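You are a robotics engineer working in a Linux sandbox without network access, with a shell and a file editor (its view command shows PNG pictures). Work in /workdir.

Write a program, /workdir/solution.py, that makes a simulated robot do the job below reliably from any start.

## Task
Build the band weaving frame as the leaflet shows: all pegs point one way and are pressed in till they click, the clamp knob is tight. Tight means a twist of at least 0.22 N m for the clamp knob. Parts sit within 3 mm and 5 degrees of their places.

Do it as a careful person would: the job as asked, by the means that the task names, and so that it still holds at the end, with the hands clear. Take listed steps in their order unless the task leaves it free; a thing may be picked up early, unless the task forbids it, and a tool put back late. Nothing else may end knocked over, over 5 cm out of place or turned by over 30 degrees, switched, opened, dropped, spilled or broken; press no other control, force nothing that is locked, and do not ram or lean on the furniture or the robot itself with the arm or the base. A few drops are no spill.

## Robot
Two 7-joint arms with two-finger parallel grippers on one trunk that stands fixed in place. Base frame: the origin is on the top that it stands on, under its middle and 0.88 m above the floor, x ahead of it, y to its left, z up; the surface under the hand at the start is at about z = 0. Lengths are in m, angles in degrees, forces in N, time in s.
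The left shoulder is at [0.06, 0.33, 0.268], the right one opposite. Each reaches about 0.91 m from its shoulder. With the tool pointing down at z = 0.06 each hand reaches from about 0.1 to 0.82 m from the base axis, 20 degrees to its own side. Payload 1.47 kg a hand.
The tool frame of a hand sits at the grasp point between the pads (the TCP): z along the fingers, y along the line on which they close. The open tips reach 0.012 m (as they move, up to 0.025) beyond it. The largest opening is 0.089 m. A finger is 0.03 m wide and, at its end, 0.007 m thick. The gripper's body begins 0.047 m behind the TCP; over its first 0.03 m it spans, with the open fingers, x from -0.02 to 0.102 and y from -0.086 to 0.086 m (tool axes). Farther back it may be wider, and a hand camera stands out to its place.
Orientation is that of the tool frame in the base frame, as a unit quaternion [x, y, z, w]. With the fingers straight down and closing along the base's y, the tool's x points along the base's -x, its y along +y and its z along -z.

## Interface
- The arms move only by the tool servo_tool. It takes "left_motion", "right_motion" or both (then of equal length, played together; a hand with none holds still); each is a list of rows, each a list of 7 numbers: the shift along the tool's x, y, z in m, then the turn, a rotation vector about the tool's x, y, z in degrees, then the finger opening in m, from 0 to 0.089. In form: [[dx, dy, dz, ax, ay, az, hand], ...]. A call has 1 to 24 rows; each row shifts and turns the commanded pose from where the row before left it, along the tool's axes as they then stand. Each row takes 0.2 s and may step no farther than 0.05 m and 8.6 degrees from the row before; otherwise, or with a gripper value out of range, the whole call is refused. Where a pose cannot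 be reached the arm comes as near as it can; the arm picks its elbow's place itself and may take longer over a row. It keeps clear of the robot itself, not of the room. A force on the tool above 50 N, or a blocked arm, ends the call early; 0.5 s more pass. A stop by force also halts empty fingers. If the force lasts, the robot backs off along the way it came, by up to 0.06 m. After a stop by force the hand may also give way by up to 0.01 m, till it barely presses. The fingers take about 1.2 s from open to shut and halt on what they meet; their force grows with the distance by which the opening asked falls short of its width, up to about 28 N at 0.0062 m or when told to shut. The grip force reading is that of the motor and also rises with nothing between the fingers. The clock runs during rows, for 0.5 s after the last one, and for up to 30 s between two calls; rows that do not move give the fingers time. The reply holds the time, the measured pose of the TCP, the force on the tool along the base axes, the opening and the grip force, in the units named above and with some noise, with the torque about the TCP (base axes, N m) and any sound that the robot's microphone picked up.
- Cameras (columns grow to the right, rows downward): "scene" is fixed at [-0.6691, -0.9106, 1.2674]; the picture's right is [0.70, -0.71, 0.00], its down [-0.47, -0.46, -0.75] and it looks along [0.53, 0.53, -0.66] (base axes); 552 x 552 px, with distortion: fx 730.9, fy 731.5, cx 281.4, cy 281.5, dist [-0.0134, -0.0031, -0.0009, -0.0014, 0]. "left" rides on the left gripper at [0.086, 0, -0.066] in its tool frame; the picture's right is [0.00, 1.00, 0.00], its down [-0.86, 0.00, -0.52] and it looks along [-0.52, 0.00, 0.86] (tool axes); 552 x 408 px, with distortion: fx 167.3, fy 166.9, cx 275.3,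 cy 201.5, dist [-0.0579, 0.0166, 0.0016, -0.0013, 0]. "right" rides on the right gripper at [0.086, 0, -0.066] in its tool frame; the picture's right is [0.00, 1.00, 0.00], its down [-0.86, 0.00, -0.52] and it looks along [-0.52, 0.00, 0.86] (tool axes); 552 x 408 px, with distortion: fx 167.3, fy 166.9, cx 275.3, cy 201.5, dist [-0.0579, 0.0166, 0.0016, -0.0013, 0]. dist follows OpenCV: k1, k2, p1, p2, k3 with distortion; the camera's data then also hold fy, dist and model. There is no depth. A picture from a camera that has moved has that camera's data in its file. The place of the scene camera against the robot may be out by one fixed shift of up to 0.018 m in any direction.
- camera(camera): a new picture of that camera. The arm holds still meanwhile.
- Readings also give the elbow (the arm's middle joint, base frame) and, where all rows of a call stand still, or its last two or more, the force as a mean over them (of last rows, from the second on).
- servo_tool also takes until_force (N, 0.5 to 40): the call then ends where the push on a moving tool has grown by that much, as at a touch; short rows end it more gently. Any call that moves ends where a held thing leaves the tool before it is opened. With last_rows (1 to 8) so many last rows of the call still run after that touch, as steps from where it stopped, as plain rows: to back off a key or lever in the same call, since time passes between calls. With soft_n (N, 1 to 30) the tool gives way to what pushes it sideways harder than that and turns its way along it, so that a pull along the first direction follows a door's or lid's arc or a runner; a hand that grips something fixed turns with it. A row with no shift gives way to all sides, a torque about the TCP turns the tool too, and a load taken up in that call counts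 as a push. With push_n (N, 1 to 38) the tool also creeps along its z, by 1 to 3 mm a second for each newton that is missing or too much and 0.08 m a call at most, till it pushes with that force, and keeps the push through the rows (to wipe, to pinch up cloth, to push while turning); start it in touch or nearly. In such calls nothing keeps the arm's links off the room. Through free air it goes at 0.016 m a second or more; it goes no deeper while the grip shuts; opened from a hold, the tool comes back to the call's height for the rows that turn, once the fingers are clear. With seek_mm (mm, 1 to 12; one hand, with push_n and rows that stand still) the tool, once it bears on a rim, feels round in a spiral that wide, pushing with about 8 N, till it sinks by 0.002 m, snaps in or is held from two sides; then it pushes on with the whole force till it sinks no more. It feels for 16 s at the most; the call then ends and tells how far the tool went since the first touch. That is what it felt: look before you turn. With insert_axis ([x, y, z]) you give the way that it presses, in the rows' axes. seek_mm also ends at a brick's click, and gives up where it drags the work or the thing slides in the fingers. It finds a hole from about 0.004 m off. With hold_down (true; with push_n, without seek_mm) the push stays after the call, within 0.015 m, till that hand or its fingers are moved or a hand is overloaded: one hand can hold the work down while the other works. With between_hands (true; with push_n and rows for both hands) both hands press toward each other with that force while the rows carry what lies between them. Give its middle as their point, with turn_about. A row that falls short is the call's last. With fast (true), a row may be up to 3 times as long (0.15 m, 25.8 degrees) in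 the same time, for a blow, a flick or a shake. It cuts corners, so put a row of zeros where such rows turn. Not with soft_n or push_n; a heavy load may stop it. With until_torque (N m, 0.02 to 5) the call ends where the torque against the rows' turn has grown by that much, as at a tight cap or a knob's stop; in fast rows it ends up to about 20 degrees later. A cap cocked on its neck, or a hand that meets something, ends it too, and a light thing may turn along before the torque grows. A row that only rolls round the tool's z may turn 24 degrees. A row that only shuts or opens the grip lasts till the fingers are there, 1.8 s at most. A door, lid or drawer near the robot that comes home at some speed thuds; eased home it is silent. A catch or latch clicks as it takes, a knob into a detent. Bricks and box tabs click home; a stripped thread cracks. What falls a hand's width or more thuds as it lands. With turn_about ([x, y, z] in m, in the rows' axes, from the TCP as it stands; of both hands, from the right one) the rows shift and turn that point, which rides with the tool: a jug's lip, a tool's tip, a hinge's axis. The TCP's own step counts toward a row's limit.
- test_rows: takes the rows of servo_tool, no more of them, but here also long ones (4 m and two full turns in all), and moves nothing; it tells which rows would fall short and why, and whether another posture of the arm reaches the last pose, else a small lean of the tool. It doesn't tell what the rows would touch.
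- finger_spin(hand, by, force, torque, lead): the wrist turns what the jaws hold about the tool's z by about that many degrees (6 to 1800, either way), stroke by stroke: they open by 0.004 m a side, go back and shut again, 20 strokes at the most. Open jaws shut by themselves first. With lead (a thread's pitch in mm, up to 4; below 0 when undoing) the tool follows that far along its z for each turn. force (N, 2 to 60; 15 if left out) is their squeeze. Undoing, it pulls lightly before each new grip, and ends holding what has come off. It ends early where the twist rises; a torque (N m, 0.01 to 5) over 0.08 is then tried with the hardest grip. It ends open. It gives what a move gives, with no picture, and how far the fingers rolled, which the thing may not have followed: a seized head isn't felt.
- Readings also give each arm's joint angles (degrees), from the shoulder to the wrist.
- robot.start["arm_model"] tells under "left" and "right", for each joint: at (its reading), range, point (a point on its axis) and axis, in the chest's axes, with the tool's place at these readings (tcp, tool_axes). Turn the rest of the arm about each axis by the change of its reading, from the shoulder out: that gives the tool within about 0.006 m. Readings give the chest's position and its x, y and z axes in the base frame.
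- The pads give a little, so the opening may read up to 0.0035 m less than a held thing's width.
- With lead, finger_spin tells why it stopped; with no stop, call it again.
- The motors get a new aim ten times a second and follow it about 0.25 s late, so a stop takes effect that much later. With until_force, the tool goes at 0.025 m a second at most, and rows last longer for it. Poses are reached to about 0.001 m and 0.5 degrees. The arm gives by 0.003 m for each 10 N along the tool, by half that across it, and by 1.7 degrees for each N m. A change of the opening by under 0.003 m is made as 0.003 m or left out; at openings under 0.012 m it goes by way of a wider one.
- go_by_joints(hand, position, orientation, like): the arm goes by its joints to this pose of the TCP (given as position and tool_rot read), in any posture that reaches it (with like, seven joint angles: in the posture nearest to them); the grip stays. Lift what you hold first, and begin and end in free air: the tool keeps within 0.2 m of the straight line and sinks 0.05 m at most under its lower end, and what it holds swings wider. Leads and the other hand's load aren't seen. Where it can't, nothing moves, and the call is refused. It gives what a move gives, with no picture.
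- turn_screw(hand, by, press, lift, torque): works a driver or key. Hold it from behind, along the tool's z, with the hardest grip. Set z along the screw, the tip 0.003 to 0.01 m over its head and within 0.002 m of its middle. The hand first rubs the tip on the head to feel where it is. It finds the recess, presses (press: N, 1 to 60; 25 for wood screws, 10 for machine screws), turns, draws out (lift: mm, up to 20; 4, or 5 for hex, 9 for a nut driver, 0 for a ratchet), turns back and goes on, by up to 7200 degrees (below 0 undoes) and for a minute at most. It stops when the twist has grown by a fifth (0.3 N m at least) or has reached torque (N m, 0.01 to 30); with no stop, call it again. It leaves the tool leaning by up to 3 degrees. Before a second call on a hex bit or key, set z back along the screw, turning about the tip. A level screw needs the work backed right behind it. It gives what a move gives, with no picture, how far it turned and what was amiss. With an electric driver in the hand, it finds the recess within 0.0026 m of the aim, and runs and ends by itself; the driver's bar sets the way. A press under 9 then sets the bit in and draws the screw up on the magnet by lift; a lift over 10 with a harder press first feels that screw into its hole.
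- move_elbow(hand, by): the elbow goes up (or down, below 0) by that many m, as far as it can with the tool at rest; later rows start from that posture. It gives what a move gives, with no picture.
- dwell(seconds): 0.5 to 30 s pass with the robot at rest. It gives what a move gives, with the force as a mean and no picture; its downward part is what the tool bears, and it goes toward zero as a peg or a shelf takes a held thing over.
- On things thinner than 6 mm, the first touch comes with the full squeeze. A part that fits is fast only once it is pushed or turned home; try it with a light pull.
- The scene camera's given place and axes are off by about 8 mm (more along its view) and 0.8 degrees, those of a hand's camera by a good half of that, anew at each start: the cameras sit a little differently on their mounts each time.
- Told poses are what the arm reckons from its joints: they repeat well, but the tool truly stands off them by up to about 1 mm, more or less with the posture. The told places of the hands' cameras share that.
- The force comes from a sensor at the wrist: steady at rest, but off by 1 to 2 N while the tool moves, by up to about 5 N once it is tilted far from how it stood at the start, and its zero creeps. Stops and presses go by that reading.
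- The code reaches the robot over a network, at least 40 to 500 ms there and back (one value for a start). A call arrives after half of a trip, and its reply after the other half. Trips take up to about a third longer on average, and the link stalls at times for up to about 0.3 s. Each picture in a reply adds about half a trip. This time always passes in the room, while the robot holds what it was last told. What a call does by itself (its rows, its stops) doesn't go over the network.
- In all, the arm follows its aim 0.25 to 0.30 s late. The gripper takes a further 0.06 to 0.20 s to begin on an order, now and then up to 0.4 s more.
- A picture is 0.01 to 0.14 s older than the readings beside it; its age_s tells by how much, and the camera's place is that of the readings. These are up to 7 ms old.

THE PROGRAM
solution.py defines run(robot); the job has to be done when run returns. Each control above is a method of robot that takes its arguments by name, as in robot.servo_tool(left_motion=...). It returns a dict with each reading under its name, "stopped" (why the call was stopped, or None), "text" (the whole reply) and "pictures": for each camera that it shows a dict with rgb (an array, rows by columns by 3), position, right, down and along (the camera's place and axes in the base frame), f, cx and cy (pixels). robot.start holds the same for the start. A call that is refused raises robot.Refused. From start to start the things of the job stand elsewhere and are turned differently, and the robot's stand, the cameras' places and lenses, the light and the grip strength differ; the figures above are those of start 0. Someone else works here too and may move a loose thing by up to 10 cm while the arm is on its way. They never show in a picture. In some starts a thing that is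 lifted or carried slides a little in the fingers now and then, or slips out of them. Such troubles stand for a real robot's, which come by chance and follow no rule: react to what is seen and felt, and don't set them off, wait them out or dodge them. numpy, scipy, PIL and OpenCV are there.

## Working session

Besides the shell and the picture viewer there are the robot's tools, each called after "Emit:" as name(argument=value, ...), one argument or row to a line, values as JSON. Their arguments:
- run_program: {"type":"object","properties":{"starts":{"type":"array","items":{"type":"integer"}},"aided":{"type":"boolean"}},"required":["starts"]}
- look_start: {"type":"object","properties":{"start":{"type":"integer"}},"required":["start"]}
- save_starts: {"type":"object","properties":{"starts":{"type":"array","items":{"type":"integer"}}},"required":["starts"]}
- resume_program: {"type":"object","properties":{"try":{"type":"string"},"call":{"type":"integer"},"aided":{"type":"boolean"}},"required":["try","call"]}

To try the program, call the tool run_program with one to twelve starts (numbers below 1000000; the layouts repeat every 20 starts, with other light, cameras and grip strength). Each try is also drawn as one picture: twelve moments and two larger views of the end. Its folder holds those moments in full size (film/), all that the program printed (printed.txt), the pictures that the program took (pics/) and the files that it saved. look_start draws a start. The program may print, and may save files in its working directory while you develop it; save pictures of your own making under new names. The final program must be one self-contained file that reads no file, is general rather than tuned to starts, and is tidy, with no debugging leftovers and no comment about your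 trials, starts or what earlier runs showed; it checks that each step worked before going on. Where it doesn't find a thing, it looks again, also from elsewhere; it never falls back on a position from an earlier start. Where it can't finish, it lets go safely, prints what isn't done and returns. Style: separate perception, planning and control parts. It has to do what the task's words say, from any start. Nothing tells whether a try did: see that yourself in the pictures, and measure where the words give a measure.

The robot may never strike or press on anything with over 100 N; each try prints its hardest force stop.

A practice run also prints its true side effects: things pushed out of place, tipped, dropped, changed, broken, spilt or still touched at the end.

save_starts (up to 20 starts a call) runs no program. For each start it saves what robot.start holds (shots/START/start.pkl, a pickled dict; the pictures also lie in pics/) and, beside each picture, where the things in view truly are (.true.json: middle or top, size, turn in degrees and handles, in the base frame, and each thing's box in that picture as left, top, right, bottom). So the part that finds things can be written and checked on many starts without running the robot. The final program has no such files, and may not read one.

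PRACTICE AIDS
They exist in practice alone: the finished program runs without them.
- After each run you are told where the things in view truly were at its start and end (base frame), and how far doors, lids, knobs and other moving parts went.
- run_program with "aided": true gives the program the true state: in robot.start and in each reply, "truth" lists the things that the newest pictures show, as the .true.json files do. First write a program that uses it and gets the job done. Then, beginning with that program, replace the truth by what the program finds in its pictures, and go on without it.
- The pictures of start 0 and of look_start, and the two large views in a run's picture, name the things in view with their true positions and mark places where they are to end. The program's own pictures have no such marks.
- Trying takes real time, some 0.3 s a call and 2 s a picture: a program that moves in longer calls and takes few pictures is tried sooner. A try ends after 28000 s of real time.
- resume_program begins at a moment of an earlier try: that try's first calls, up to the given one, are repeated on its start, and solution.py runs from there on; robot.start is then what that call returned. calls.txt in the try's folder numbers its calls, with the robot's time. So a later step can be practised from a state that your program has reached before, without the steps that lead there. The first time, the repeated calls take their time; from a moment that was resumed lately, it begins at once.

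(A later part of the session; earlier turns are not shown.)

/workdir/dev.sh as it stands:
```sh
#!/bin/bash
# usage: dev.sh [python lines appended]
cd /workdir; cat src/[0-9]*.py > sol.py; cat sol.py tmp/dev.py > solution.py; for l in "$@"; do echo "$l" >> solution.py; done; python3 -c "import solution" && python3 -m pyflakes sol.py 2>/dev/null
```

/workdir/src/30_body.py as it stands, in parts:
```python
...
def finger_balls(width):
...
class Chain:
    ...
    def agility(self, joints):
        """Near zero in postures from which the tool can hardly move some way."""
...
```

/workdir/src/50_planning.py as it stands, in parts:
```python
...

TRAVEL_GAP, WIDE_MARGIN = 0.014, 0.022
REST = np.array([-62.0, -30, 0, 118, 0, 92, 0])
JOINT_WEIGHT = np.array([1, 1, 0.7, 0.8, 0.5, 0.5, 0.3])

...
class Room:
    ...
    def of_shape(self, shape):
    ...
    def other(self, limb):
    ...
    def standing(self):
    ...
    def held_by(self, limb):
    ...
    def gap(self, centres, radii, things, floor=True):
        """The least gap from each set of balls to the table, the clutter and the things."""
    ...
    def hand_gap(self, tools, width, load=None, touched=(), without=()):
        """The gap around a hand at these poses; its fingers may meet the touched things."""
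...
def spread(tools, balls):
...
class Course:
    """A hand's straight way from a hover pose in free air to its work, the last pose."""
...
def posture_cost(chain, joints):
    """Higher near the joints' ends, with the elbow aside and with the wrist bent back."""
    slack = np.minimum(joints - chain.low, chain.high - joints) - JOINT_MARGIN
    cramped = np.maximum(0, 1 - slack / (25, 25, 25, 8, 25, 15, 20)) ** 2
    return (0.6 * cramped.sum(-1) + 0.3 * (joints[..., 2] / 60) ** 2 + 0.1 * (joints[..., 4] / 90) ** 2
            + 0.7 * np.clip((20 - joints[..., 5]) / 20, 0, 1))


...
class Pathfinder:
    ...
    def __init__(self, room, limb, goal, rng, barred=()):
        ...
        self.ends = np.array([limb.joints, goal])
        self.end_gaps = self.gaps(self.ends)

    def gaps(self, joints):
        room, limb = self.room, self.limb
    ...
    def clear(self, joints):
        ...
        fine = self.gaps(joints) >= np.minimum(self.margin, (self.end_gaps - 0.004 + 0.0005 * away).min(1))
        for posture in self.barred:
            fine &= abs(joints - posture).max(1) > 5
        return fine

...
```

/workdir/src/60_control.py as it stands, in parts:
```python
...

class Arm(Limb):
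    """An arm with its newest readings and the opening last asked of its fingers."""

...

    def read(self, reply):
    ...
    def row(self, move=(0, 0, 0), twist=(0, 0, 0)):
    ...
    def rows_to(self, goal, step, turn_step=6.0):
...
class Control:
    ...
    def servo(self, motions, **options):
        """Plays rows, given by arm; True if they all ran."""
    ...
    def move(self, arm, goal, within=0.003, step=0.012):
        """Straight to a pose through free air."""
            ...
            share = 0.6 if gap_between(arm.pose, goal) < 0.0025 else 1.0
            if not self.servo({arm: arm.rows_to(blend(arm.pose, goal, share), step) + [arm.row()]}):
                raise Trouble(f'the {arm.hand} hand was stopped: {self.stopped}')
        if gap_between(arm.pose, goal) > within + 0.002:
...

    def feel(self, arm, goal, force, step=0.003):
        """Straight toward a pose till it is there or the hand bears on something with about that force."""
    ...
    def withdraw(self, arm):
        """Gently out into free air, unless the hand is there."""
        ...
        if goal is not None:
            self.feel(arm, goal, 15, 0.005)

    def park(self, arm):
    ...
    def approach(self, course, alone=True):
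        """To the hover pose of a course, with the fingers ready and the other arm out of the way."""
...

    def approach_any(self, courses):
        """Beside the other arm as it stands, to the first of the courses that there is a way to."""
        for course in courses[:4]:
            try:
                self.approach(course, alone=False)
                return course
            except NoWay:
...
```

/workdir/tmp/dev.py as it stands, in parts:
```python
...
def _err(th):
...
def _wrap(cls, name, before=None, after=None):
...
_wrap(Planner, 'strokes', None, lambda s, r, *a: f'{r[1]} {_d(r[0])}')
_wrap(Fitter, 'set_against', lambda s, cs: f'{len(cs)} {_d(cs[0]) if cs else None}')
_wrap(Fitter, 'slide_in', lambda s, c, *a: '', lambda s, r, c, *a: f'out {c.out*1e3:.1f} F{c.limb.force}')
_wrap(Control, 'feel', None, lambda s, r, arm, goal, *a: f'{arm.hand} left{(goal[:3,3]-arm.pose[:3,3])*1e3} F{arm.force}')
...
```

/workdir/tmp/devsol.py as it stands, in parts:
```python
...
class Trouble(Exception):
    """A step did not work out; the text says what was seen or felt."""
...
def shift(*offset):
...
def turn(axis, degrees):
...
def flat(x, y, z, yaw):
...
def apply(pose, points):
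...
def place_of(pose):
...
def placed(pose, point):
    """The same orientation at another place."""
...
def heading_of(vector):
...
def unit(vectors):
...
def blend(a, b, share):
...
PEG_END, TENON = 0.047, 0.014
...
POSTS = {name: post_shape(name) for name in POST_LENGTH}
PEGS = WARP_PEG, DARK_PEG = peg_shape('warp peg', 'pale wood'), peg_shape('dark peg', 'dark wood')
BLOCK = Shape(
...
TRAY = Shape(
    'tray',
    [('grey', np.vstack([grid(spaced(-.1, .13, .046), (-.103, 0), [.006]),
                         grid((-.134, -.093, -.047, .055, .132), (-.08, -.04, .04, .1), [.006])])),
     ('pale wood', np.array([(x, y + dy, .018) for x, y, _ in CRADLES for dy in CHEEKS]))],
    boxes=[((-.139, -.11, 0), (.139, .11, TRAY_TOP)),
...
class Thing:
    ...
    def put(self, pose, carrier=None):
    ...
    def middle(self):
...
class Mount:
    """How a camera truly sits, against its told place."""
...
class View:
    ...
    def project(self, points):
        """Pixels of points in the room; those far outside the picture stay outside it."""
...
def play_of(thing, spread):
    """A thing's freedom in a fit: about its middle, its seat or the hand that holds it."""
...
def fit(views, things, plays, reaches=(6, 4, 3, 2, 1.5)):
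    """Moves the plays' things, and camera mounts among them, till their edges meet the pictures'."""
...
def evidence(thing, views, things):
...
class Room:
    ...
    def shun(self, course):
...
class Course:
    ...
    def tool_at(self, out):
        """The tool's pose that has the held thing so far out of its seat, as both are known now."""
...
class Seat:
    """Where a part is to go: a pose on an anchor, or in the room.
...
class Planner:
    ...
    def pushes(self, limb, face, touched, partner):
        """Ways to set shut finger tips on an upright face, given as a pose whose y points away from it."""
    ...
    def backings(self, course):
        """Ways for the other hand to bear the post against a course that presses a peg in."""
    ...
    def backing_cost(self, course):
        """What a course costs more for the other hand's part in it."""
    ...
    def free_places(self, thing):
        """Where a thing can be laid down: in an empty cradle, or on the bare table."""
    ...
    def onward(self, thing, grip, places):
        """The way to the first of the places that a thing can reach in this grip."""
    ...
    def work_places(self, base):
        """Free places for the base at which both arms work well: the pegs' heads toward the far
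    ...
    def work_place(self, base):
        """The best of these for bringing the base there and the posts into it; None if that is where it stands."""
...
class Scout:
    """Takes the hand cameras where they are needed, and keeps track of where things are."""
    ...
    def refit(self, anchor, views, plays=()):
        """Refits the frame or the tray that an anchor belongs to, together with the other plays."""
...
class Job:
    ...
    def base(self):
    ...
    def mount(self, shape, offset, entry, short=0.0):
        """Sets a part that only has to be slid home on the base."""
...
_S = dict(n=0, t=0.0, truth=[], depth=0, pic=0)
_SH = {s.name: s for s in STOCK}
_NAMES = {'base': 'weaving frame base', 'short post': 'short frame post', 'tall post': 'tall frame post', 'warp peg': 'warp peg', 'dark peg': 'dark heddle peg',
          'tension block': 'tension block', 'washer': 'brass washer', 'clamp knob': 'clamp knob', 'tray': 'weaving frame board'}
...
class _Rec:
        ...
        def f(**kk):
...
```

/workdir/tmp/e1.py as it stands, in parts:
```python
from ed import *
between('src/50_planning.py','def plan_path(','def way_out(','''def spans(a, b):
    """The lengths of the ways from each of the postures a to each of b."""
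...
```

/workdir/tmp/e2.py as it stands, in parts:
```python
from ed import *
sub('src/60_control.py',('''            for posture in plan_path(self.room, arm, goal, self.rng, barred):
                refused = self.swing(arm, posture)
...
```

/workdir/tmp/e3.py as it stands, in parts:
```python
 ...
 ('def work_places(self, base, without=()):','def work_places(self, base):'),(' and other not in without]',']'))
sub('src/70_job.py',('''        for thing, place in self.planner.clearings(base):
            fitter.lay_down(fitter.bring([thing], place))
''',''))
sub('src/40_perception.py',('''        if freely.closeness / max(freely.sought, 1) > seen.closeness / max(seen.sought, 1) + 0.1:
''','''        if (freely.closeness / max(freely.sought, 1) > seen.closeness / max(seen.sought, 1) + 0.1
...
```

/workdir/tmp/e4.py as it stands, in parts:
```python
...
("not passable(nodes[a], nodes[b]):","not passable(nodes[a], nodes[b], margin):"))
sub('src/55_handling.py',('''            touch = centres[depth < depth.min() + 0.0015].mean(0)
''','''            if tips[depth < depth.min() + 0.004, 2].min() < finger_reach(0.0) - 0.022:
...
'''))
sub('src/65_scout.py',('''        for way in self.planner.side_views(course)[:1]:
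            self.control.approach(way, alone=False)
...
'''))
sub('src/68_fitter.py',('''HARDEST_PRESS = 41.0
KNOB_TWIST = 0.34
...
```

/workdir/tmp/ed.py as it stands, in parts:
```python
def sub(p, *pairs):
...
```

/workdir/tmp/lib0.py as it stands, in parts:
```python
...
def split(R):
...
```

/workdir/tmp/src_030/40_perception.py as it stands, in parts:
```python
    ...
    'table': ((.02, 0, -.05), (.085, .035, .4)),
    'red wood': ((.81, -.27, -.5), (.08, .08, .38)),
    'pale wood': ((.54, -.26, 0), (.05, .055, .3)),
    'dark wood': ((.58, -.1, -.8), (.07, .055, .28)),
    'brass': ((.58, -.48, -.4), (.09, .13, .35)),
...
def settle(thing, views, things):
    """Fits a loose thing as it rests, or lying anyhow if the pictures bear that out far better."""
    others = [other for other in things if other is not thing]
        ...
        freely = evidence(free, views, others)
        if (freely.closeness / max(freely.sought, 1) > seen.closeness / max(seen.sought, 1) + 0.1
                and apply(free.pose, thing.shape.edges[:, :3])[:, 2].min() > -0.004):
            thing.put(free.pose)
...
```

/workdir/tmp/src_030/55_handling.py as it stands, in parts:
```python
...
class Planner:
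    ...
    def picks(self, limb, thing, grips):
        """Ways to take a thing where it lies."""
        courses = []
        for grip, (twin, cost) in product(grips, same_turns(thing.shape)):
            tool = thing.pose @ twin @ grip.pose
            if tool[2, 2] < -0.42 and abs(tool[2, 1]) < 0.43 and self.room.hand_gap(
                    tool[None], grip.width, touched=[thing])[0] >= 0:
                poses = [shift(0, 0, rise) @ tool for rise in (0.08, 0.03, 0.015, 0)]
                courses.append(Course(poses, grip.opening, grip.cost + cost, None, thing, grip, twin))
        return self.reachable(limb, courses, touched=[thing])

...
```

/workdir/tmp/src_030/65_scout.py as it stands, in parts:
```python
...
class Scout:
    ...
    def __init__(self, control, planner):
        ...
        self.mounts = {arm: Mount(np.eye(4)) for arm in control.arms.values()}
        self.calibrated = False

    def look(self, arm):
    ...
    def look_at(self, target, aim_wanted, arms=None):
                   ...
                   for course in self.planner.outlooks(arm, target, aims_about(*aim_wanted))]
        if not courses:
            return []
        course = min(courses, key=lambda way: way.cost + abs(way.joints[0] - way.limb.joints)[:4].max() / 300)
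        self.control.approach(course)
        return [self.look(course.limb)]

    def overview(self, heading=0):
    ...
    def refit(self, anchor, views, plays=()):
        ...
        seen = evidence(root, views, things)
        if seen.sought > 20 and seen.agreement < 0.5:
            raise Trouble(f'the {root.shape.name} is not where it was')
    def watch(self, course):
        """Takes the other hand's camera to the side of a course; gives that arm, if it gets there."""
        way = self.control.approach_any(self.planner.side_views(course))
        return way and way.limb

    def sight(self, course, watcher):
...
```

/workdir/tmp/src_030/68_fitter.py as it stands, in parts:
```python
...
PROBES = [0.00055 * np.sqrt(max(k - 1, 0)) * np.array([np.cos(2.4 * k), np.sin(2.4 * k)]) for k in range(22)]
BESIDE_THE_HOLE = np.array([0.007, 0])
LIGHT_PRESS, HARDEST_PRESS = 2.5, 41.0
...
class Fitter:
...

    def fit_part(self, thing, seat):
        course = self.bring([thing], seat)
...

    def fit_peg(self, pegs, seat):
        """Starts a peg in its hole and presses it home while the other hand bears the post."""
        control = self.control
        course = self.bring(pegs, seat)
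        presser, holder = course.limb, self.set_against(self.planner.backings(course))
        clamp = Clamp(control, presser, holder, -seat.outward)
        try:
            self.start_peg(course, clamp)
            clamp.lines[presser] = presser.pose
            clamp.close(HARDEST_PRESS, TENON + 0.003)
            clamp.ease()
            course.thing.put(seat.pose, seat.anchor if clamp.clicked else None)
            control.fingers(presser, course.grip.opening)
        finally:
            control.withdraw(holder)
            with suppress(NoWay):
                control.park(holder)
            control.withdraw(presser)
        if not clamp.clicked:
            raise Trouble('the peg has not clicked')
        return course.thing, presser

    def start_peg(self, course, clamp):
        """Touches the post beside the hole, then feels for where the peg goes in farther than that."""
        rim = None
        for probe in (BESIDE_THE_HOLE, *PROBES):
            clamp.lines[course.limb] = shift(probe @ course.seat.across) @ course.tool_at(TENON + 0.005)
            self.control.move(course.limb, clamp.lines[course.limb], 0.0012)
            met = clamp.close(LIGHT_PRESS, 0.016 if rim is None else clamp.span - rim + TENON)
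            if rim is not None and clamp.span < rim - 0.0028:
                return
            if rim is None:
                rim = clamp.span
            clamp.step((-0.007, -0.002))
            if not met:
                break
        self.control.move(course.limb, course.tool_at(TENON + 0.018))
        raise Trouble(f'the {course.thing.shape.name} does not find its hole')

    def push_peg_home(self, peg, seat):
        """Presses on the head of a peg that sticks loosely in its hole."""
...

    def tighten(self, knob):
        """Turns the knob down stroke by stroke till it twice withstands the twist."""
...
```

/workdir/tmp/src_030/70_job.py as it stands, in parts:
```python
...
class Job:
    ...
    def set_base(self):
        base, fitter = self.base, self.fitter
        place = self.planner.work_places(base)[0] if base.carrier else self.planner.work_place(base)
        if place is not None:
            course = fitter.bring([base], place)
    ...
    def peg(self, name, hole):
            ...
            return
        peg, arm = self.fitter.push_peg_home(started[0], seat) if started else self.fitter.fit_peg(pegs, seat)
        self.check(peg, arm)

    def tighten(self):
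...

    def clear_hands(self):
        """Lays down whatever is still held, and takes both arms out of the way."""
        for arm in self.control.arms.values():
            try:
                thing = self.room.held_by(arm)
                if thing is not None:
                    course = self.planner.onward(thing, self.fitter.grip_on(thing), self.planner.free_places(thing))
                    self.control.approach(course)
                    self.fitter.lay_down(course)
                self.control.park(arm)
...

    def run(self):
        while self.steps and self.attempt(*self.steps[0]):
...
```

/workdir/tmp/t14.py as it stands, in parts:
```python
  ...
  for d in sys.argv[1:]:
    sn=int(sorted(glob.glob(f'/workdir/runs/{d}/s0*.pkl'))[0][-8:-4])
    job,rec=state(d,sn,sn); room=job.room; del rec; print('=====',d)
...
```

```bash
cd /workdir/tmp && python3 - <<'EOF'
from ed import *
# planning
sub('src/50_planning.py',
("TRAVEL_GAP, WIDE_MARGIN = 0.014, 0.022\n", "TRAVEL_GAP, WIDE_MARGIN = 0.014, 0.022\nLEAST_AGILITY = 0.02\n"),
('''    """Higher near the joints' ends, with the elbow aside and with the wrist bent back."""''',
 '''    """Higher near the joints' ends, at full stretch, with the elbow aside and with the wrist bent back."""'''),
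("""    return (0.6 * cramped.sum(-1) + 0.3""", """    stiff = np.maximum(0, 2 - chain.agility(joints.reshape(-1, 7)) / LEAST_AGILITY).reshape(joints.shape[:-1])
    return (0.6 * cramped.sum(-1) + 0.8 * stiff + 0.3"""),
("""        self.end_gaps = self.gaps(self.ends)
""", """        self.end_gaps = self.gaps(self.ends)
        self.agility = min(LEAST_AGILITY, 0.8 * limb.chain.agility(self.ends).min())
"""),
("""        for posture in self.barred:
            fine &=""", """        if self.load is not None:
            fine &= self.limb.chain.agility(joints) > self.agility
        for posture in self.barred:
            fine &="""))
sub('src/55_handling.py',
("""        courses = []
        for grip, (twin, cost) in product(grips, same_turns(thing.shape)):
            tool = thing.pose @ twin @ grip.pose
            if tool[2, 2] < -0.42 and abs(tool[2, 1]) < 0.43 and self.room.hand_gap(
                    tool[None], grip.width, touched=[thing])[0] >= 0:
                poses = [shift(0, 0, rise) @ tool for rise in (0.08, 0.03, 0.015, 0)]
                courses.append(Course(poses, grip.opening, grip.cost + cost, None, thing, grip, twin))
""", """        courses, room = [], self.room
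        neighbours = [other for other in room.standing() if other is not thing and other.shape is not TRAY]
        for grip, (twin, cost) in product(grips, same_turns(thing.shape)):
            tool = thing.pose @ twin @ grip.pose
            if tool[2, 2] < -0.42 and abs(tool[2, 1]) < 0.43 and room.hand_gap(
                    tool[None], grip.width, touched=[thing])[0] >= 0:
                poses = [shift(0, 0, rise) @ tool for rise in (0.08, 0.03, 0.015, 0)]
                fingers = finger_balls(grip.opening)
                spare = room.gap(spread(np.array(poses), fingers), fingers[:, 3], neighbours, floor=False).min()
                cost += grip.cost + 2 * max(0, 1 - spare / 0.006)
                courses.append(Course(poses, grip.opening, cost, None, thing, grip, twin))
"""))
# perception
sub('src/40_perception.py',
('''    """Fits a loose thing as it rests, or lying anyhow if the pictures bear that out far better."""''',
 '''    """Fits a loose thing as it rests, or lying clearly otherwise if the pictures bear that out far better."""'''),
("""        if (freely.closeness / max(freely.sought, 1) > seen.closeness / max(seen.sought, 1) + 0.1
""", """        otherwise = free.pose[2, :3] @ thing.pose[2, :3] < np.cos(np.radians(4)) or abs(free.middle - thing.middle)[2] > 0.008
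        if (otherwise and freely.closeness / max(freely.sought, 1) > seen.closeness / max(seen.sought, 1) + 0.1
"""))
# control
sub('src/60_control.py',
("""class Arm(Limb):""", """STRAY_TOUCH = 14.0


class Arm(Limb):"""),
("""            if not self.servo({arm: arm.rows_to(blend(arm.pose, goal, share), step) + [arm.row()]}):
""", """            if not self.servo({arm: arm.rows_to(blend(arm.pose, goal, share), step) + [arm.row()]}, until_force=STRAY_TOUCH):
"""),
("""            self.feel(arm, goal, 15, 0.005)
""", """            self.feel(arm, goal, STRAY_TOUCH, 0.005)

    def back_off(self, course):
        \"\"\"Straight back from a course's work to where that begins.\"\"\"
        self.feel(course.limb, shift(place_of(course.poses[1]) - place_of(course.poses[-1])) @ course.limb.pose,
                  STRAY_TOUCH, 0.005)
"""),
('''    def approach_any(self, courses):
        """Beside the other arm as it stands, to the first of the courses that there is a way to."""
        for course in courses[:4]:
            try:
                self.approach(course, alone=False)
''', '''    def approach_any(self, courses, alone=False):
        """To the first of the courses that there is a way to, if any; beside the other arm as it
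        stands, unless alone."""
        for course in courses[:4]:
            try:
                self.approach(course, alone)
'''))
sub('src/65_scout.py',
("""        if not courses:
            return []
        course = min(courses, key=lambda way: way.cost + abs(way.joints[0] - way.limb.joints)[:4].max() / 300)
        self.control.approach(course)
        return [self.look(course.limb)]
""", """        courses.sort(key=lambda way: way.cost + abs(way.joints[0] - way.limb.joints)[:4].max() / 300)
        course = self.control.approach_any(courses, alone=True)
        return [] if course is None else [self.look(course.limb)]
"""),
("seen.sought > 20 and seen.agreement < 0.5", "seen.sought > 20 and seen.found < 0.55 * seen.sought"),
("        self.calibrated = False\n", "        self.calibrated, self.side_view = False, None\n"),
("""        way = self.control.approach_any(self.planner.side_views(course))
        return way and way.limb
""", """        self.side_view = self.control.approach_any(self.planner.side_views(course))
        return self.side_view and self.side_view.limb
"""))
EOF
cat > t25.py <<'EOF'
"""benchmark of the in-hand fit for pegs: cases from logs"""
from t23 import *
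import re,os
def cases(d):
    L=open(f'/workdir/runs/{d}/log.txt').read().split('\n'); sns=sorted(int(f[-8:-4]) for f in glob.glob(f'/workdir/runs/{d}/s0*.pkl')+glob.glob(f'/workdir/runs/{d}/s1*.pkl'))
    for l in L:
        m=re.match(r'\s*(\d+)\s+\d+\s+sight -> (warp|dark) peg.*\| (short|tall) post',l)
        if m: n=int(m[1]); yield max(s for s in sns if s<n),n,m[2]
out=[]
for d in sys.argv[1:]:
    for sn,n,kind in cases(d):
        job,rec=state(d,sn,n); names=[(x[1]) for x in rec if n-1<=x[0]<=n]
        if names!=['camera','camera']: continue
        v0=view(job,rec,n-1); v1=view(job,rec,n); hand=[x for x in rec if x[0]==n-1][0][2]['camera']; arm=job.control.arms[hand]
        T=min([t for t in M._S['truth'] if t['name'] in('warp peg','dark heddle peg') and 'centre' in t],key=lambda t:np.linalg.norm(t['centre']-arm.pose[:3,3]))
        shape=M.WARP_PEG if kind=='warp' else M.DARK_PEG
        peg=job.room.held_by(arm) or [p for p in job.room.of_shape(shape) if p.carrier is None][0]
        ax=np.cross(arm.pose[:3,1],M.UP); ax/=np.linalg.norm(ax); ax*=np.sign(ax@job.base.pose[:3,1])
        P=M.flat(*T['centre'],M.heading_of(ax)-90)@M.turn('x',90-T['tilt']); peg.put(P,arm)
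        for v in (v0,v1): del v.rays
        out.append((d,n,job.room.things,peg,[v0,v1],T))
        print(d,n,hand,T['centre'],T['tilt'],flush=True)
        del rec
for c in out:
    for v in c[4]: v.colours={k:v.colours[k].astype(np.float16) for k in ('red wood','pale wood','dark wood')}; v.light=None
    for t in c[2]: t.shape=t.shape if isinstance(t.shape,str) else t.shape.name
pickle.dump(out,open('sights.pkl','wb'))
EOF
time python3 t25.py 030_start0 030_start4 030_start12 030_start17 030_start9 030_start1 2>&1 | tail -3; ls -la sights.pkl
```

```text
030_start1 266 right [0.346, -0.034, 0.086] 90
030_start1 332 left [0.346, -0.035, 0.157] 90
030_start1 336 left [0.34, -0.036, 0.137] 90
-rw-r--r-- 1 agent agent 299013550 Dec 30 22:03 sights.pkl
real	0m53.150s
user	0m47.978s
sys	0m2.282s
```

```bash
cd /workdir/tmp && cat > t26.py <<'EOF'
from t7 import *
import copy
C=pickle.load(open('sights.pkl','rb'))
def prep(c):
    d,n,things,peg,views,T=c
    for t in things:
        if isinstance(t.shape,str): t.shape=M._SH[t.shape]
    for v in views:
        v.light=np.log(v.rgb.astype(np.float32)+25); v.colours={k:x.astype(np.float32) for k,x in v.colours.items()}
def unprep(c):
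    for v in c[4]: v.light=None; v.colours={k:x.astype(np.float16) for k,x in v.colours.items()}
class S: pass
def run_case(c,variant,pert):
    d,n,things,peg,views,T=c
    saved=[(t,t.offset.copy()) for t in things]; m1=views[1].mount
    truth=peg.pose; base=[t for t in things if t.shape is M.BASE][0]
    peg.offset=M.shift(pert[0],0,pert[1])@M.turn('y',pert[2])@peg.offset
    sc=M.Scout.__new__(M.Scout); sc.room=S(); sc.room.things=things; sc.room.of_shape=lambda s:[t for t in things if t.shape is s]
    it=iter(views); sc.look=lambda arm: next(it)
    course=S(); course.thing=peg; course.limb=None; course.seat=S(); course.seat.anchor=base
    variant(sc,course,1)
    tip=(M.apply(peg.pose,(0,.047,0))-M.apply(truth,(0,.047,0)))*1e3
    tilt=np.degrees(np.arcsin(peg.pose[2,1])-np.arcsin(truth[2,1]))
    e=[M.evidence(peg,[v],things) for v in views]
    for t,o in saved: t.offset=o
    views[1].mount=m1
    return tip[2],tilt,tip@base.pose[:3,1],tip@base.pose[:3,0],e[1].found/max(1,e[1].sought)
def bench(variant,reps=4,show=True):
    rng=np.random.default_rng(1); R=[]; t0=time.process_time()
    for c in C:
        prep(c); r=np.array([run_case(c,variant,rng.uniform(-1,1,3)*(.004,.003,6) if k else (0,0,0)) for k in range(reps)]); unprep(c); R.append(r)
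        if show and (abs(r[:,1]).max()>2.5 or abs(r[:,0]).max()>2.5): print(c[0],c[1],c[5]['tilt'],'tipz',r[:,0].round(1),'tilt',r[:,1].round(1),'along',r[:,2].round(1),r[:,4].round(2).tolist())
    R=np.array(R); print(len(C),'tipz mean/sd',R[...,0].mean().round(2),R[...,0].std().round(2),'tilt',R[...,1].mean().round(2),R[...,1].std().round(2),'bad',((abs(R[...,1])>3)|(abs(R[...,0]-R[...,0].mean())>2.2)).mean().round(3),'cpu',round((time.process_time()-t0)/R[...,0].size,2))
    return R
def raw(name):
    f=getattr(M.Scout,name)
    return [c.cell_contents for c in f.__closure__ if getattr(c.cell_contents,'__name__','')==name][0]
if __name__=='__main__': bench(raw('sight'))
EOF
time python3 t26.py
```

```text
030_start0 362 88 tipz [-3.2 -2.4 -1.5 -3.4] tilt [-3.6 -3.   2.6 -3.7] along [-2.1 -2.4 -2.4 -2.2] [0.93, 0.93, 0.9, 0.93]
030_start0 699 91 tipz [-1.6 -6.9  1.1  0.9] tilt [ 0.5 -2.7  2.1  1.8] along [-0.7 -1.  -0.6 -0.4] [0.94, 0.85, 0.96, 0.96]
030_start4 243 92 tipz [5.1 5.1 5.  5.1] tilt [3.7 3.8 3.5 3.7] along [0.6 0.7 0.5 0.7] [0.94, 0.92, 0.94, 0.94]
030_start4 395 91 tipz [4.  4.1 4.5 3.9] tilt [2.5 2.3 3.  2.2] along [3.2 3.3 1.9 3.1] [0.92, 0.94, 0.96, 0.94]
030_start4 502 86 tipz [-6.  -6.1 -6.3 -6.1] tilt [-8.7 -8.9 -8.6 -8.8] along [0.7 0.5 1.5 0.6] [0.95, 0.95, 0.95, 0.95]
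030_start4 692 85 tipz [-6.4 -6.2 -4.7 -6.4] tilt [-10.2  -9.9  -8.9 -10.2] along [0.4 0.8 1.1 0.5] [0.98, 0.98, 0.93, 0.98]
030_start4 695 89 tipz [-1.1 -1.1 -1.1 -1.1] tilt [-2.9 -3.1 -2.8 -3.1] along [ 0.1 -0.2  0.4 -0.2] [0.72, 0.72, 0.74, 0.72]
030_start4 840 91 tipz [2.9 2.9 2.3 2.5] tilt [3.5 3.2 1.1 3.1] along [ 0.6 -0.   0.5  0.6] [0.79, 0.87, 0.74, 0.83]
030_start4 844 89 tipz [-1.3 -1.5 -1.3 -1.1] tilt [-2.9 -3.2 -3.2 -2.7] along [0.8 0.9 1.  1.2] [0.96, 0.94, 0.93, 0.98]
030_start4 1108 93 tipz [6.2 6.1 6.6 6.8] tilt [5.4 5.2 6.3 6.6] along [1.2 1.2 1.1 1.1] [0.92, 0.92, 0.94, 0.94]
030_start4 1111 91 tipz [1.8 1.8 3.8 1.8] tilt [1.7 1.8 9.5 1.6] along [0.4 0.4 0.2 0.4] [0.95, 0.95, 0.92, 0.95]
030_start12 243 90 tipz [6.5 0.4 0.5 4.1] tilt [ 4.9 -0.  -0.1  3.5] along [1.5 1.1 0.9 1.6] [0.74, 0.76, 0.79, 0.79]
030_start12 254 86 tipz [-2.9  5.9  2.5 -6.1] tilt [ 0.8  6.8  3.2 -7.9] along [-0.3 -0.6 10.4 -0.5] [0.68, 0.46, 0.67, 0.82]
030_start12 570 88 tipz [-2.5 -2.5 -2.4  0. ] tilt [-4.6 -4.7 -4.8 -2.2] along [-0.1 -0.1 -0.4  2.1] [0.87, 0.87, 0.9, 0.81]
030_start12 573 90 tipz [1.1 1.1 2.8 2.8] tilt [-0.4 -0.4  0.8  0.8] along [-0.9 -0.7 -0.4 -0.4] [0.88, 0.88, 0.86, 0.86]
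030_start12 640 89 tipz [-1.1 -0.2 -0.2  0.2] tilt [-2.3  3.   3.5 -1.5] along [-0.  -0.  -0.2  0. ] [0.97, 0.97, 0.97, 0.97]
030_start12 710 90 tipz [0.8 0.6 3.4 0.6] tilt [ 0.1 -0.3  2.5 -0.1] along [-1.3 -1.  -1.4 -1. ] [0.94, 0.94, 0.92, 0.94]
030_start17 288 90 tipz [-1.5 -1.4 -1.7  0.8] tilt [-1.3 -1.3 -1.6  4.7] along [-1.6 -1.6 -1.7 -1.8] [0.98, 0.96, 0.98, 0.82]
030_start9 530 92 tipz [4. 4. 4. 4.] tilt [4.3 4.3 4.4 4.4] along [-0.5 -0.4 -0.5 -0.5] [0.89, 0.89, 0.88, 0.89]
030_start1 266 90 tipz [0.7 3.8 0.6 1.7] tilt [0.9 3.  1.  1.7] along [0.4 0.7 0.4 0.7] [0.93, 0.88, 0.93, 0.98]
51 tipz mean/sd 0.61 2.4 tilt 0.02 2.84 bad 0.265 cpu 0.67
real	2m18.818s
user	2m16.618s
sys	0m0.482s
```

```bash
cd /workdir/tmp && sed -i "s/M.turn('x',90-T\['tilt'\])/M.turn('x',T['tilt']-90)/" t25.py && python3 - <<'EOF'
from ed import *
sub('tmp/t26.py',("    for v in views:\n        v.light","    if 'fixed' not in T: T['fixed']=1; peg.put(peg.pose@M.turn('x',2*(T['tilt']-90)),peg.carrier)\n    for v in views:\n        v.light"))
EOF
cat > t27.py <<'EOF'
from t26 import *
from itertools import product
def v2(self,course,watcher,tilts=(-6,-3,0,3,6),alongs=(-.003,0,.003),reaches=(3,2,1.5),bonus=1):
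    thing, views, things = course.thing, [self.look(course.limb)], self.room.things
    was, plays = thing.offset, [M.play_of(thing, M.IN_THE_FINGERS)]
    views.append(self.look(watcher)); views[1].mount = M.Mount(views[1].mount.offset); plays.append((views[1].mount, None, M.BETWEEN_THE_ARMS))
    self.refit(course.seat.anchor, views, plays)
    first=best=thing.offset; most=M.evidence(thing, views, things).weight+bonus
    for along,tilt in product(alongs,tilts):
        thing.offset = M.shift(0, 0, along) @ M.turn('y', tilt) @ first
        M.fit(views, things, plays[:1],reaches)
        seen = M.evidence(thing, views, things)
        if seen.weight > most: best, most = thing.offset, seen.weight
    thing.offset=best
if __name__=='__main__':
    if sys.argv[1]=='0': bench(raw('sight'))
    else: bench(v2)
EOF
python3 t27.py 0 > a.txt & python3 t27.py 1 > b.txt; wait; cat a.txt; echo; cat b.txt
```

```text
030_start0 358 89 tipz [2.6 2.5 1.2 2.7] tilt [2.1 2.  1.1 2.1] along [-1.6 -1.7 -1.7 -1.6] [0.98, 0.98, 0.96, 0.98]
030_start0 699 91 tipz [-0.8 -4.6 -0.6 -0.9] tilt [ 0.  -2.1  0.2 -0.1] along [-0.6 -0.9 -0.6 -0.4] [0.96, 0.84, 0.96, 0.96]
030_start4 395 91 tipz [2.4 2.5 2.1 2.3] tilt [0.6 0.6 0.5 0.5] along [3.2 3.3 3.1 3.2] [0.94, 0.94, 0.94, 0.92]
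030_start4 1111 91 tipz [0.2 2.1 0.2 0.2] tilt [-0.2  7.1 -0.2 -0.3] along [0.4 0.4 0.4 0.4] [0.95, 0.91, 0.95, 0.95]
030_start12 243 90 tipz [6.5 0.4 0.5 4.1] tilt [ 4.9 -0.  -0.1  3.5] along [1.5 1.1 0.9 1.6] [0.74, 0.76, 0.79, 0.79]
030_start12 573 90 tipz [1.1 1.1 2.8 2.8] tilt [-0.4 -0.4  0.8  0.8] along [-0.9 -0.7 -0.4 -0.4] [0.88, 0.88, 0.86, 0.86]
030_start12 640 89 tipz [0.5 1.6 1.1 1.2] tilt [-0.4  0.4  4.1  0. ] along [-0.   0.3 -0.3 -0.2] [0.97, 0.97, 0.97, 0.97]
030_start12 710 90 tipz [0.8 0.6 3.4 0.6] tilt [ 0.1 -0.3  2.5 -0.1] along [-1.3 -1.  -1.4 -1. ] [0.94, 0.94, 0.92, 0.94]
030_start17 288 90 tipz [-1.5 -1.4 -1.7  0.8] tilt [-1.3 -1.3 -1.6  4.7] along [-1.6 -1.6 -1.7 -1.8] [0.98, 0.96, 0.98, 0.82]
030_start1 266 90 tipz [0.7 3.8 0.6 1.7] tilt [0.9 3.  1.  1.7] along [0.4 0.7 0.4 0.7] [0.93, 0.88, 0.93, 0.98]
51 tipz mean/sd 0.72 1.1 tilt 0.07 1.12 bad 0.044 cpu 0.53

030_start0 358 89 tipz [1.3 2.5 1.2 2.5] tilt [1.2 1.9 1.1 2. ] along [-1.7 -1.9 -1.7 -1.8] [0.96, 1.0, 0.96, 1.0]
030_start0 699 91 tipz [-0.8 -3.5 -0.6 -0.9] tilt [ 0.  -1.5  0.2 -0.1] along [-0.6 -0.7 -0.6 -0.4] [0.96, 0.96, 0.96, 0.96]
030_start4 307 90 tipz [2.8 2.  1.8 2. ] tilt [-0.6  0.6  0.7  0.8] along [1.5 1.2 0.8 0.8] [0.87, 0.85, 0.83, 0.85]
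030_start4 395 91 tipz [4.2 4.1 2.7 4.2] tilt [1.9 1.8 0.9 1.9] along [2.8 2.7 1.9 2.8] [0.94, 0.94, 0.96, 0.96]
030_start12 243 90 tipz [6.2 6.2 6.3 6.2] tilt [4.7 4.7 4.7 4.8] along [1.5 1.5 1.4 1.6] [0.76, 0.76, 0.76, 0.76]
030_start12 254 86 tipz [-0.5  1.7 -2.7 -0.7] tilt [-1.6 -0.2  2.2 -1.9] along [-0.4 -0.1  7.1 -0.5] [0.79, 0.86, 0.62, 0.78]
030_start12 640 89 tipz [0.5 0.5 0.7 2.9] tilt [-0.4 -0.3  0.7  0.5] along [-0.  -0.1 -0.3  1.6] [0.97, 0.97, 0.94, 0.97]
030_start12 773 89 tipz [ 0.6 -0.1  0.8  0.6] tilt [-2.7 -2.9 -2.7 -2.6] along [-1.9 -1.3 -2.  -1.9] [0.98, 0.9, 0.98, 0.98]
030_start9 530 92 tipz [0.8 0.8 4.  4. ] tilt [0.4 0.4 2.5 2.5] along [-0.5 -0.5 -0.5 -0.5] [0.89, 0.89, 0.92, 0.92]
030_start1 266 90 tipz [4.4 4.4 4.4 1.7] tilt [3.2 3.2 3.3 1.7] along [0.5 0.6 0.6 0.7] [0.86, 0.86, 0.86, 0.98]
51 tipz mean/sd 0.84 1.38 tilt -0.09 1.19 bad 0.078 cpu 0.5
```

```bash
cd /workdir/tmp && cat > t28.py <<'EOF'
from t26 import *
want=[('030_start12',243),('030_start1',266),('030_start0',699),('030_start4',395),('030_start9',530),('030_start12',640)]
tiles=[]
for c in C:
    if (c[0],c[1]) in want:
        prep(c); d,n,things,peg,views,T=c; row=[]
        for v,half in zip(views,(75,40)):
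            u=v.project(peg.middle[None])[0].round().astype(int); sc=300/(2*half)
            pad=lambda im: cv2.copyMakeBorder(im,100,100,100,100,0)[u[1]+100-half:u[1]+100+half,u[0]+100-half:u[0]+100+half]
            row.append(cv2.resize(pad(v.rgb[:,:,::-1].copy()),(300,300),interpolation=cv2.INTER_CUBIC))
            if half==40: row.append(cv2.resize(pad(np.dstack([(v.colours[peg.shape.skin[0][0]]*255).astype(np.uint8)]*3)),(300,300),interpolation=cv2.INTER_CUBIC))
        cv2.putText(row[0],f'{d[4:]} {n}',(3,15),0,.5,(0,0,255)); tiles.append(np.hstack(row)); unprep(c)
cv2.imwrite('m.jpg',np.hstack([np.vstack(tiles[:3]),np.vstack(tiles[3:])]))
EOF
python3 t28.py
```

```text
(no output)
```

View /workdir/tmp/m.jpg

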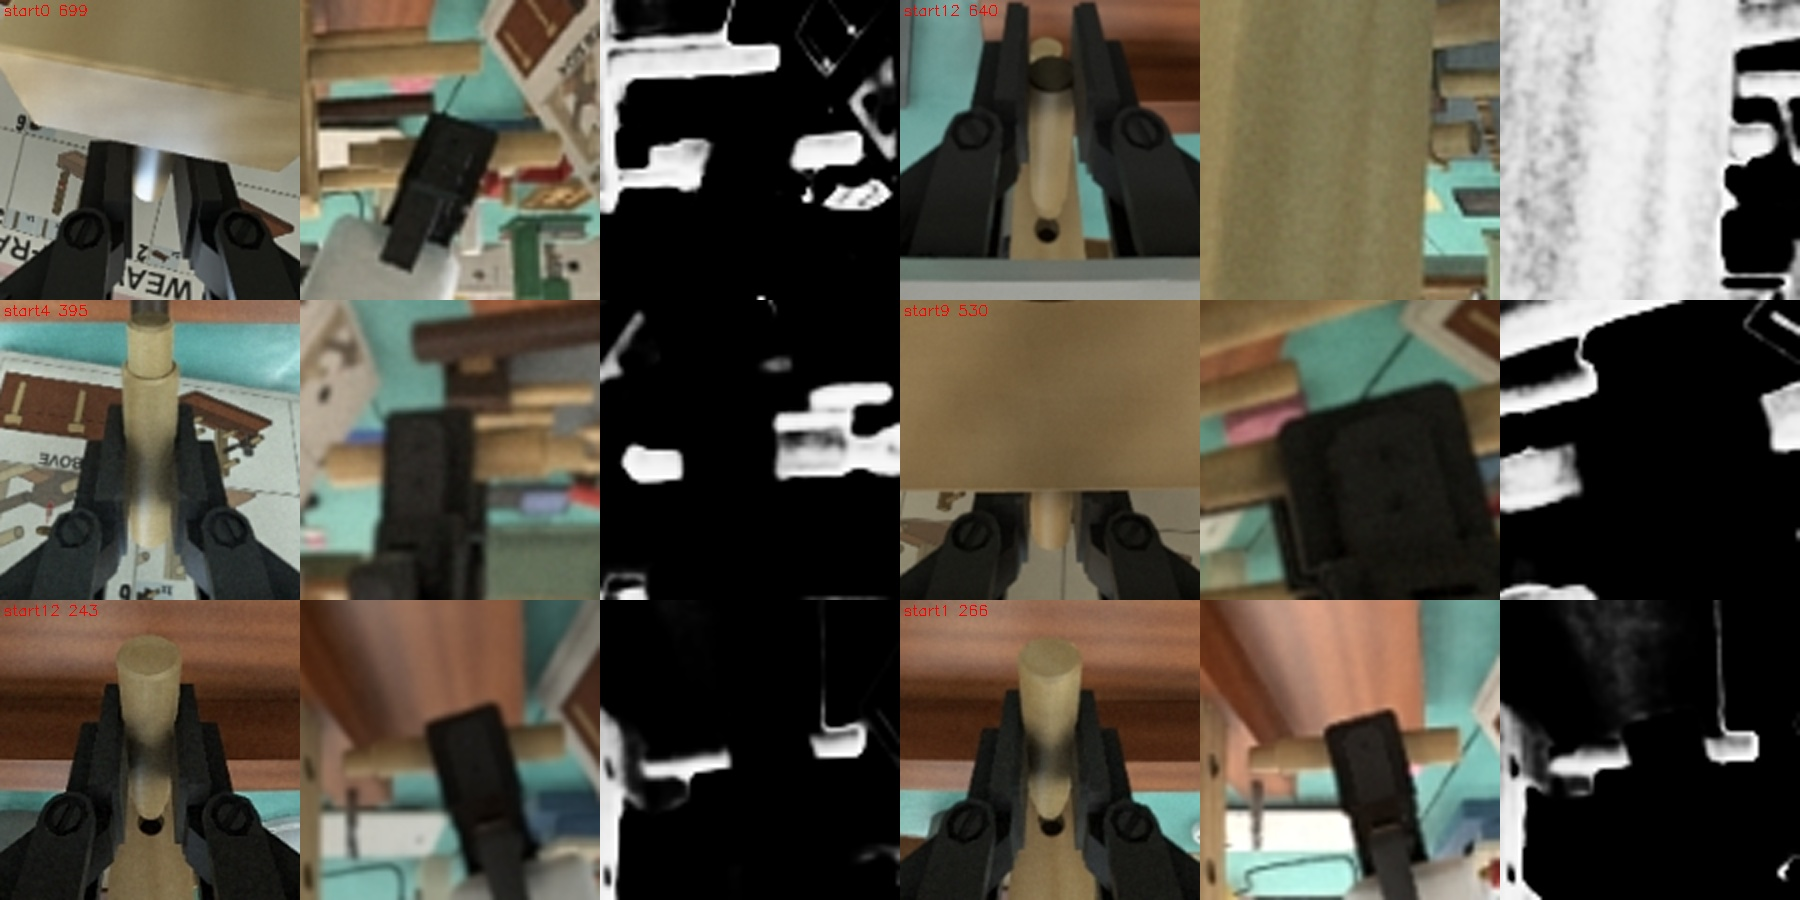

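```bash
cd /workdir/tmp && rm -f sights.pkl && python3 - <<'EOF'
from ed import *
between('src/68_fitter.py',"    def fit_peg(self, pegs, seat):","    def tighten(self, knob):",'''    def fit_peg(self, pegs, seat):
        """Starts a peg in its hole and presses it home; gives the peg, which rides on the post if it has clicked."""
        for _ in range(3):
            course = self.bring(pegs, seat)
            with self.clamping(course) as clamp:
                if self.start_peg(course, clamp):
                    clamp.lines[course.limb] = course.limb.pose
                    clamp.close(HARDEST_PRESS, TENON + 0.003)
                    clamp.ease()
                    course.thing.put(seat.pose, seat.anchor if clamp.clicked else None)
                    self.control.fingers(course.limb, course.grip.opening)
                    return course.thing
            self.room.shun(self.scout.side_view)
        raise Trouble(f'the {pegs[0].shape.name} does not find its hole')

    def start_peg(self, course, clamp):
        """Touches the post beside the hole, then feels for where the peg goes in farther than that."""
        rim = None
        for probe in (BESIDE_THE_HOLE, *PROBES[:PEG_PROBES]):
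            clamp.lines[course.limb] = shift(probe @ course.seat.across) @ course.tool_at(TENON + 0.005)
            self.control.move(course.limb, clamp.lines[course.limb], 0.0012)
            met = clamp.close(LIGHT_PRESS, 0.016 if rim is None else clamp.span - rim + TENON)
            if rim is not None and clamp.span < rim - 0.0028:
                return True
            if rim is None:
                rim = clamp.span
            clamp.step((-0.007, -0.002))
            if not met:
                break
        return False

    def push_peg_home(self, peg, seat):
        """Presses on the head of a peg that sticks in its hole; it rides on the post if it clicks."""
        head = peg.pose @ shift(0, -PEG_END, 0)
        head[:3, :3] = (seat.pose @ turn('z', 180))[:3, :3]
        ways = [replace(way, seat=seat) for arm in self.control.arms.values()
                for way in self.planner.pushes(arm, head, [peg], self.planner.rests[self.room.other(arm)])]
        ways = [way for way in sorted(ways, key=lambda way: way.cost)[:12] if self.planner.backing_cost(way) < np.inf]
        with self.clamping(self.set_against(ways, alone=True)) as clamp:
            clamp.close(HARDEST_PRESS, TENON + 0.014)
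            clamp.ease()
            if clamp.clicked:
                peg.put(seat.pose, seat.anchor)
        return peg

    @contextmanager
    def clamping(self, course):
        """Has the other hand bear the post against a course's hand; afterwards both back off."""
        control = self.control
        backing = self.set_against(self.planner.backings(course))
        try:
            yield Clamp(control, course.limb, backing.limb, -course.seat.outward)
        finally:
            control.back_off(backing)
            control.back_off(course)
            with suppress(NoWay):
                control.park(backing.limb)
            control.withdraw(course.limb)

    def set_against(self, courses, alone=False):
        """Brings shut finger tips to the end of one of the courses, all but touching; gives that course."""
        course = self.control.approach_any(courses, alone)
        if course is None:
            raise Trouble('there is no room for a hand at the post')
        self.control.move(course.limb, course.poses[1])
        self.control.feel(course.limb, course.poses[-1], 4, 0.003)
        return course

''')
sub('src/68_fitter.py',("BESIDE_THE_HOLE = np.array([0.007, 0])","BESIDE_THE_HOLE, PEG_PROBES = np.array([0.007, 0]), 10"))
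sub('src/60_control.py',
('''        """Straight back from a course's work to where that begins."""
        self.feel(course.limb, shift(place_of(course.poses[1]) - place_of(course.poses[-1])) @ course.limb.pose,
                  STRAY_TOUCH, 0.005)
''','''        """Straight back from a course's work, as far out as that begins."""
        arm, way = course.limb, unit(place_of(course.poses[1]) - place_of(course.poses[-1]))
        length = max(0.0, (place_of(course.poses[1]) - place_of(arm.pose)) @ way)
        self.feel(arm, shift(way * length) @ arm.pose, STRAY_TOUCH, 0.005)
'''))
sub('src/70_job.py',
("""        place = self.planner.work_places(base)[0] if base.carrier else self.planner.work_place(base)
""","""        place = Seat(flat(*WORK_PLACE[:2], 0, WORK_PLACE[2])) if base.carrier else self.planner.work_place(base)
"""),
("""        peg, arm = self.fitter.push_peg_home(started[0], seat) if started else self.fitter.fit_peg(pegs, seat)
        self.check(peg, arm)
""","""        peg = self.fitter.push_peg_home(started[0], seat) if started else self.fitter.fit_peg(pegs, seat)
        if peg.carrier is not post:
            raise Trouble('the peg has not clicked')
"""))
EOF
grep -n "work_places\|0.31, 0.08" ../src/*.py
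```

```text
../src/55_handling.py:212:            yield from self.work_places(thing)
../src/55_handling.py:293:    def work_places(self, base):
../src/55_handling.py:303:        costs = (np.abs(spots - (0.31, 0.08, 100)) / (0.05, 0.12, 25)).sum(1) + 120 * np.maximum(0, 0.022 - gaps)
../src/55_handling.py:311:        for place in self.work_places(base):
```

```bash
cd /workdir/tmp && python3 - <<'EOF'
from ed import *
sub('src/70_job.py',
("""        base, fitter = self.base, self.fitter
        place = Seat(flat(*WORK_PLACE[:2], 0, WORK_PLACE[2])) if base.carrier else self.planner.work_place(base)
""","""        base, fitter, planner = self.base, self.fitter, self.planner
        place = (planner.work_places(base) or planner.free_places(base))[0] if base.carrier else planner.work_place(base)
"""),
("""        if peg.carrier is not post:
            raise Trouble('the peg has not clicked')
""","""        if peg.carrier is not post:
            if not started:
                raise Trouble('the peg has not clicked')
            peg.put(seat.pose, post)
            self.check(peg, None)
            print(f'Peg {hole + 1} of the {name} is seen pressed home, but no click was heard.')
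"""))
between('src/70_job.py',"    def clear_hands(self):","    def run(self):",'''    def clear_hands(self):
        """Lays down whatever is still held, and takes both arms out of the way."""
        for action, arm in product((self.fitter.empty_hand, self.control.park), self.control.arms.values()):
            try:
                action(arm)
            except Trouble as trouble:
                print(f'clearing the {arm.hand} hand: {trouble}')

''')
sub('src/68_fitter.py',("""    def fit_part(self, thing, seat):""",'''    def empty_hand(self, arm):
        """Lays what a hand holds on a free place or, failing that, on what is right under it."""
        thing = self.room.held_by(arm)
        if thing is None:
            return
        grip = self.grip_on(thing)
        try:
            course = self.planner.onward(thing, grip, self.planner.free_places(thing))
            self.control.approach(course)
            self.lay_down(course)
        except Trouble:
            self.control.feel(arm, placed(arm.pose, place_of(arm.pose) * (1, 1, 0)), 5)
            thing.put(thing.pose)
            self.control.fingers(arm, grip.opening)
            self.control.withdraw(arm)

    def fit_part(self, thing, seat):'''))
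sub('tmp/dev.py',("_wrap(Fitter, 'set_against', lambda s, cs: ","_wrap(Fitter, 'set_against', lambda s, cs, **k: "),
("_wrap(Fitter, 'slide_in'","_wrap(Fitter, 'start_peg', None, lambda s, r, c, cl: f'{r} {_err(c.thing)}')\n_wrap(Fitter, 'slide_in'"))
EOF
cd /workdir && ./dev.sh && cd tmp && cat t4.py | head -60
```

```text
(no output)
```

```bash
cd /workdir/tmp && python3 - <<'EOF'
from ed import *
sub('src/68_fitter.py',("""        except Trouble:
            self.control.feel(arm, placed(arm.pose, place_of(arm.pose) * (1, 1, 0)), 5)
""","""        except Trouble:
            if thing.carrier is not arm:
                raise
            self.control.feel(arm, placed(arm.pose, place_of(arm.pose) * (1, 1, 0)), 5)
"""))
EOF
(time python3 t14.py 030_start0 | cut -c1-150 | tail -32) 2>&1 | grep -v side_views | tail -28; cd /workdir && ./dev.sh
```

```text
onward -> right c0.00 at[334  -7  98] z[-0.21, 0.02, -0.98] q[ 45   8   0 130  12  51  42] [0.6s]
      back 11 left c0.67 at[241  10  91] z[0.58, -0.41, -0.71] q[  61  -12    3  162 -118   22  -38]
tall post 1
first_pick -> g4 right c0.26 at[331 183  39] z[0.21, -0.0, -0.98] q[  65   33    0  107  -18   37 -101]  [3.5s]
onward -> right c0.00 at[334  -7 144] z[-0.21, 0.02, -0.98] q[ 45   3   0 127  11  58  44] [0.6s]
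      back 17 left c0.55 at[242   1 143] z[0.5, -0.04, -0.87] q[ 71 -16   1 154 -46  40 -78]
tall post 2
first_pick -> g18 right c0.82 at[222 225  43] z[0.0, 0.21, -0.98] q[ 74  29   0 114   8  25  66]  [3.4s]
onward -> right c0.00 at[324  -6 195] z[0.0, 0.0, -1.0] q[  51   -8    0  131    0   57 -124] [0.6s]
      back 8 left c0.77 at[241  10 171] z[0.79, -0.55, -0.26] q[  81  -25    3  174 -120   56  -26]
tall post 3
first_pick -> g20 left c0.53 at[230 321  47] z[-0.34, 0.0, -0.94] q[  2 -21   1 171   1  51   1]  [3.6s]
onward -> left c0.01 at[315  -5 244] z[0.34, -0.03, -0.94] q[  60  -18    0  137  -21   51 -113] [0.6s]
      back 2 right c1.05 at[241  10 217] z[0.79, -0.55, -0.26] q[ 93  17   1 118 -51 104 -34]
block
first_pick -> g0 left c0.01 at[345 119  56] z[0.18, 0.03, -0.98] q[  38   -4    0  158  -23   21 -105]  [1.0s]
onward -> left c0.18 at[ 257 -241   90] z[-0.0, -0.0, -1.0] q[72 34 -2 93  1 53 65] [0.0s]
washer
first_pick -> g1 left c0.10 at[212 169  38] z[-0.13, 0.22, -0.97] q[ 48 -13   1 166  -4  42  -8]  [2.8s]
onward -> left c0.00 at[ 258 -243  115] z[-0.11, 0.23, -0.97] q[71 47  0 65  2 83  5] [0.1s]
knob
first_pick -> g0 left c0.00 at[210 101  35] z[0.0, 0.0, -1.0] q[  57  -12    0  168    0   23 -124]  [2.6s]
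onward -> left c0.00 at[ 257 -241  121] z[-0.0, -0.0, -1.0] q[72 32 -1 91  1 57 36] [0.1s]
strokes -> 180 right c0.60 at[ 257 -241  121] z[0.0, -0.0, -1.0] q[ 15 -49  11 173  10  55 157] [1.1s]

real	1m26.424s
user	1m25.542s
sys	0m0.217s
```

```bash
cd /workdir && tail -3 runs/030_start4/printed.txt; tail -2 runs/030_start1/printed.txt; ls -la --time-style=full-iso runs/030_start*/log.txt runs/030_start*/s00*.pkl | awk '{print $7,$9}' | sort | head -30; cd tmp; cat > t29.py <<'EOF'
import rep,resource
M=rep.module(); rep.replay(M,'032_start17',70); print(resource.getrusage(0).ru_maxrss/1e3,'MB')
EOF
python3 t29.py | tail -2
```

```text
peg 4 of the tall post: the warp peg does not find its hole
The frame is built.
calls 1340 real 3920s cpu 202s
Not done: peg 2 of the short post, peg 3 of the short post, peg 1 of the tall post, peg 2 of the tall post, peg 3 of the tall post, peg 4 of the tall post, the tension block, the washer, the clamp knob, tightening the knob.
calls 372 real 911s cpu 112s
18:46:20.263942023 runs/030_start12/s0091.pkl
18:46:21.445227938 runs/030_start1/s0095.pkl
18:46:34.363818038 runs/030_start4/s0080.pkl
18:46:43.623350291 runs/030_start9/s0082.pkl
18:46:55.976151887 runs/030_start0/s0077.pkl
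18:47:03.398935026 runs/030_start17/s0096.pkl
18:48:23.931116887 runs/030_start0/s0099.pkl
18:57:51.136105693 runs/030_start1/log.txt
19:15:11.107990397 runs/030_start9/log.txt
19:15:14.947990559 runs/030_start17/log.txt
19:22:14.006484999 runs/030_start0/log.txt
19:30:00.504027910 runs/030_start12/log.txt
19:48:43.580075280 runs/030_start4/log.txt
end
347.68 MB
```

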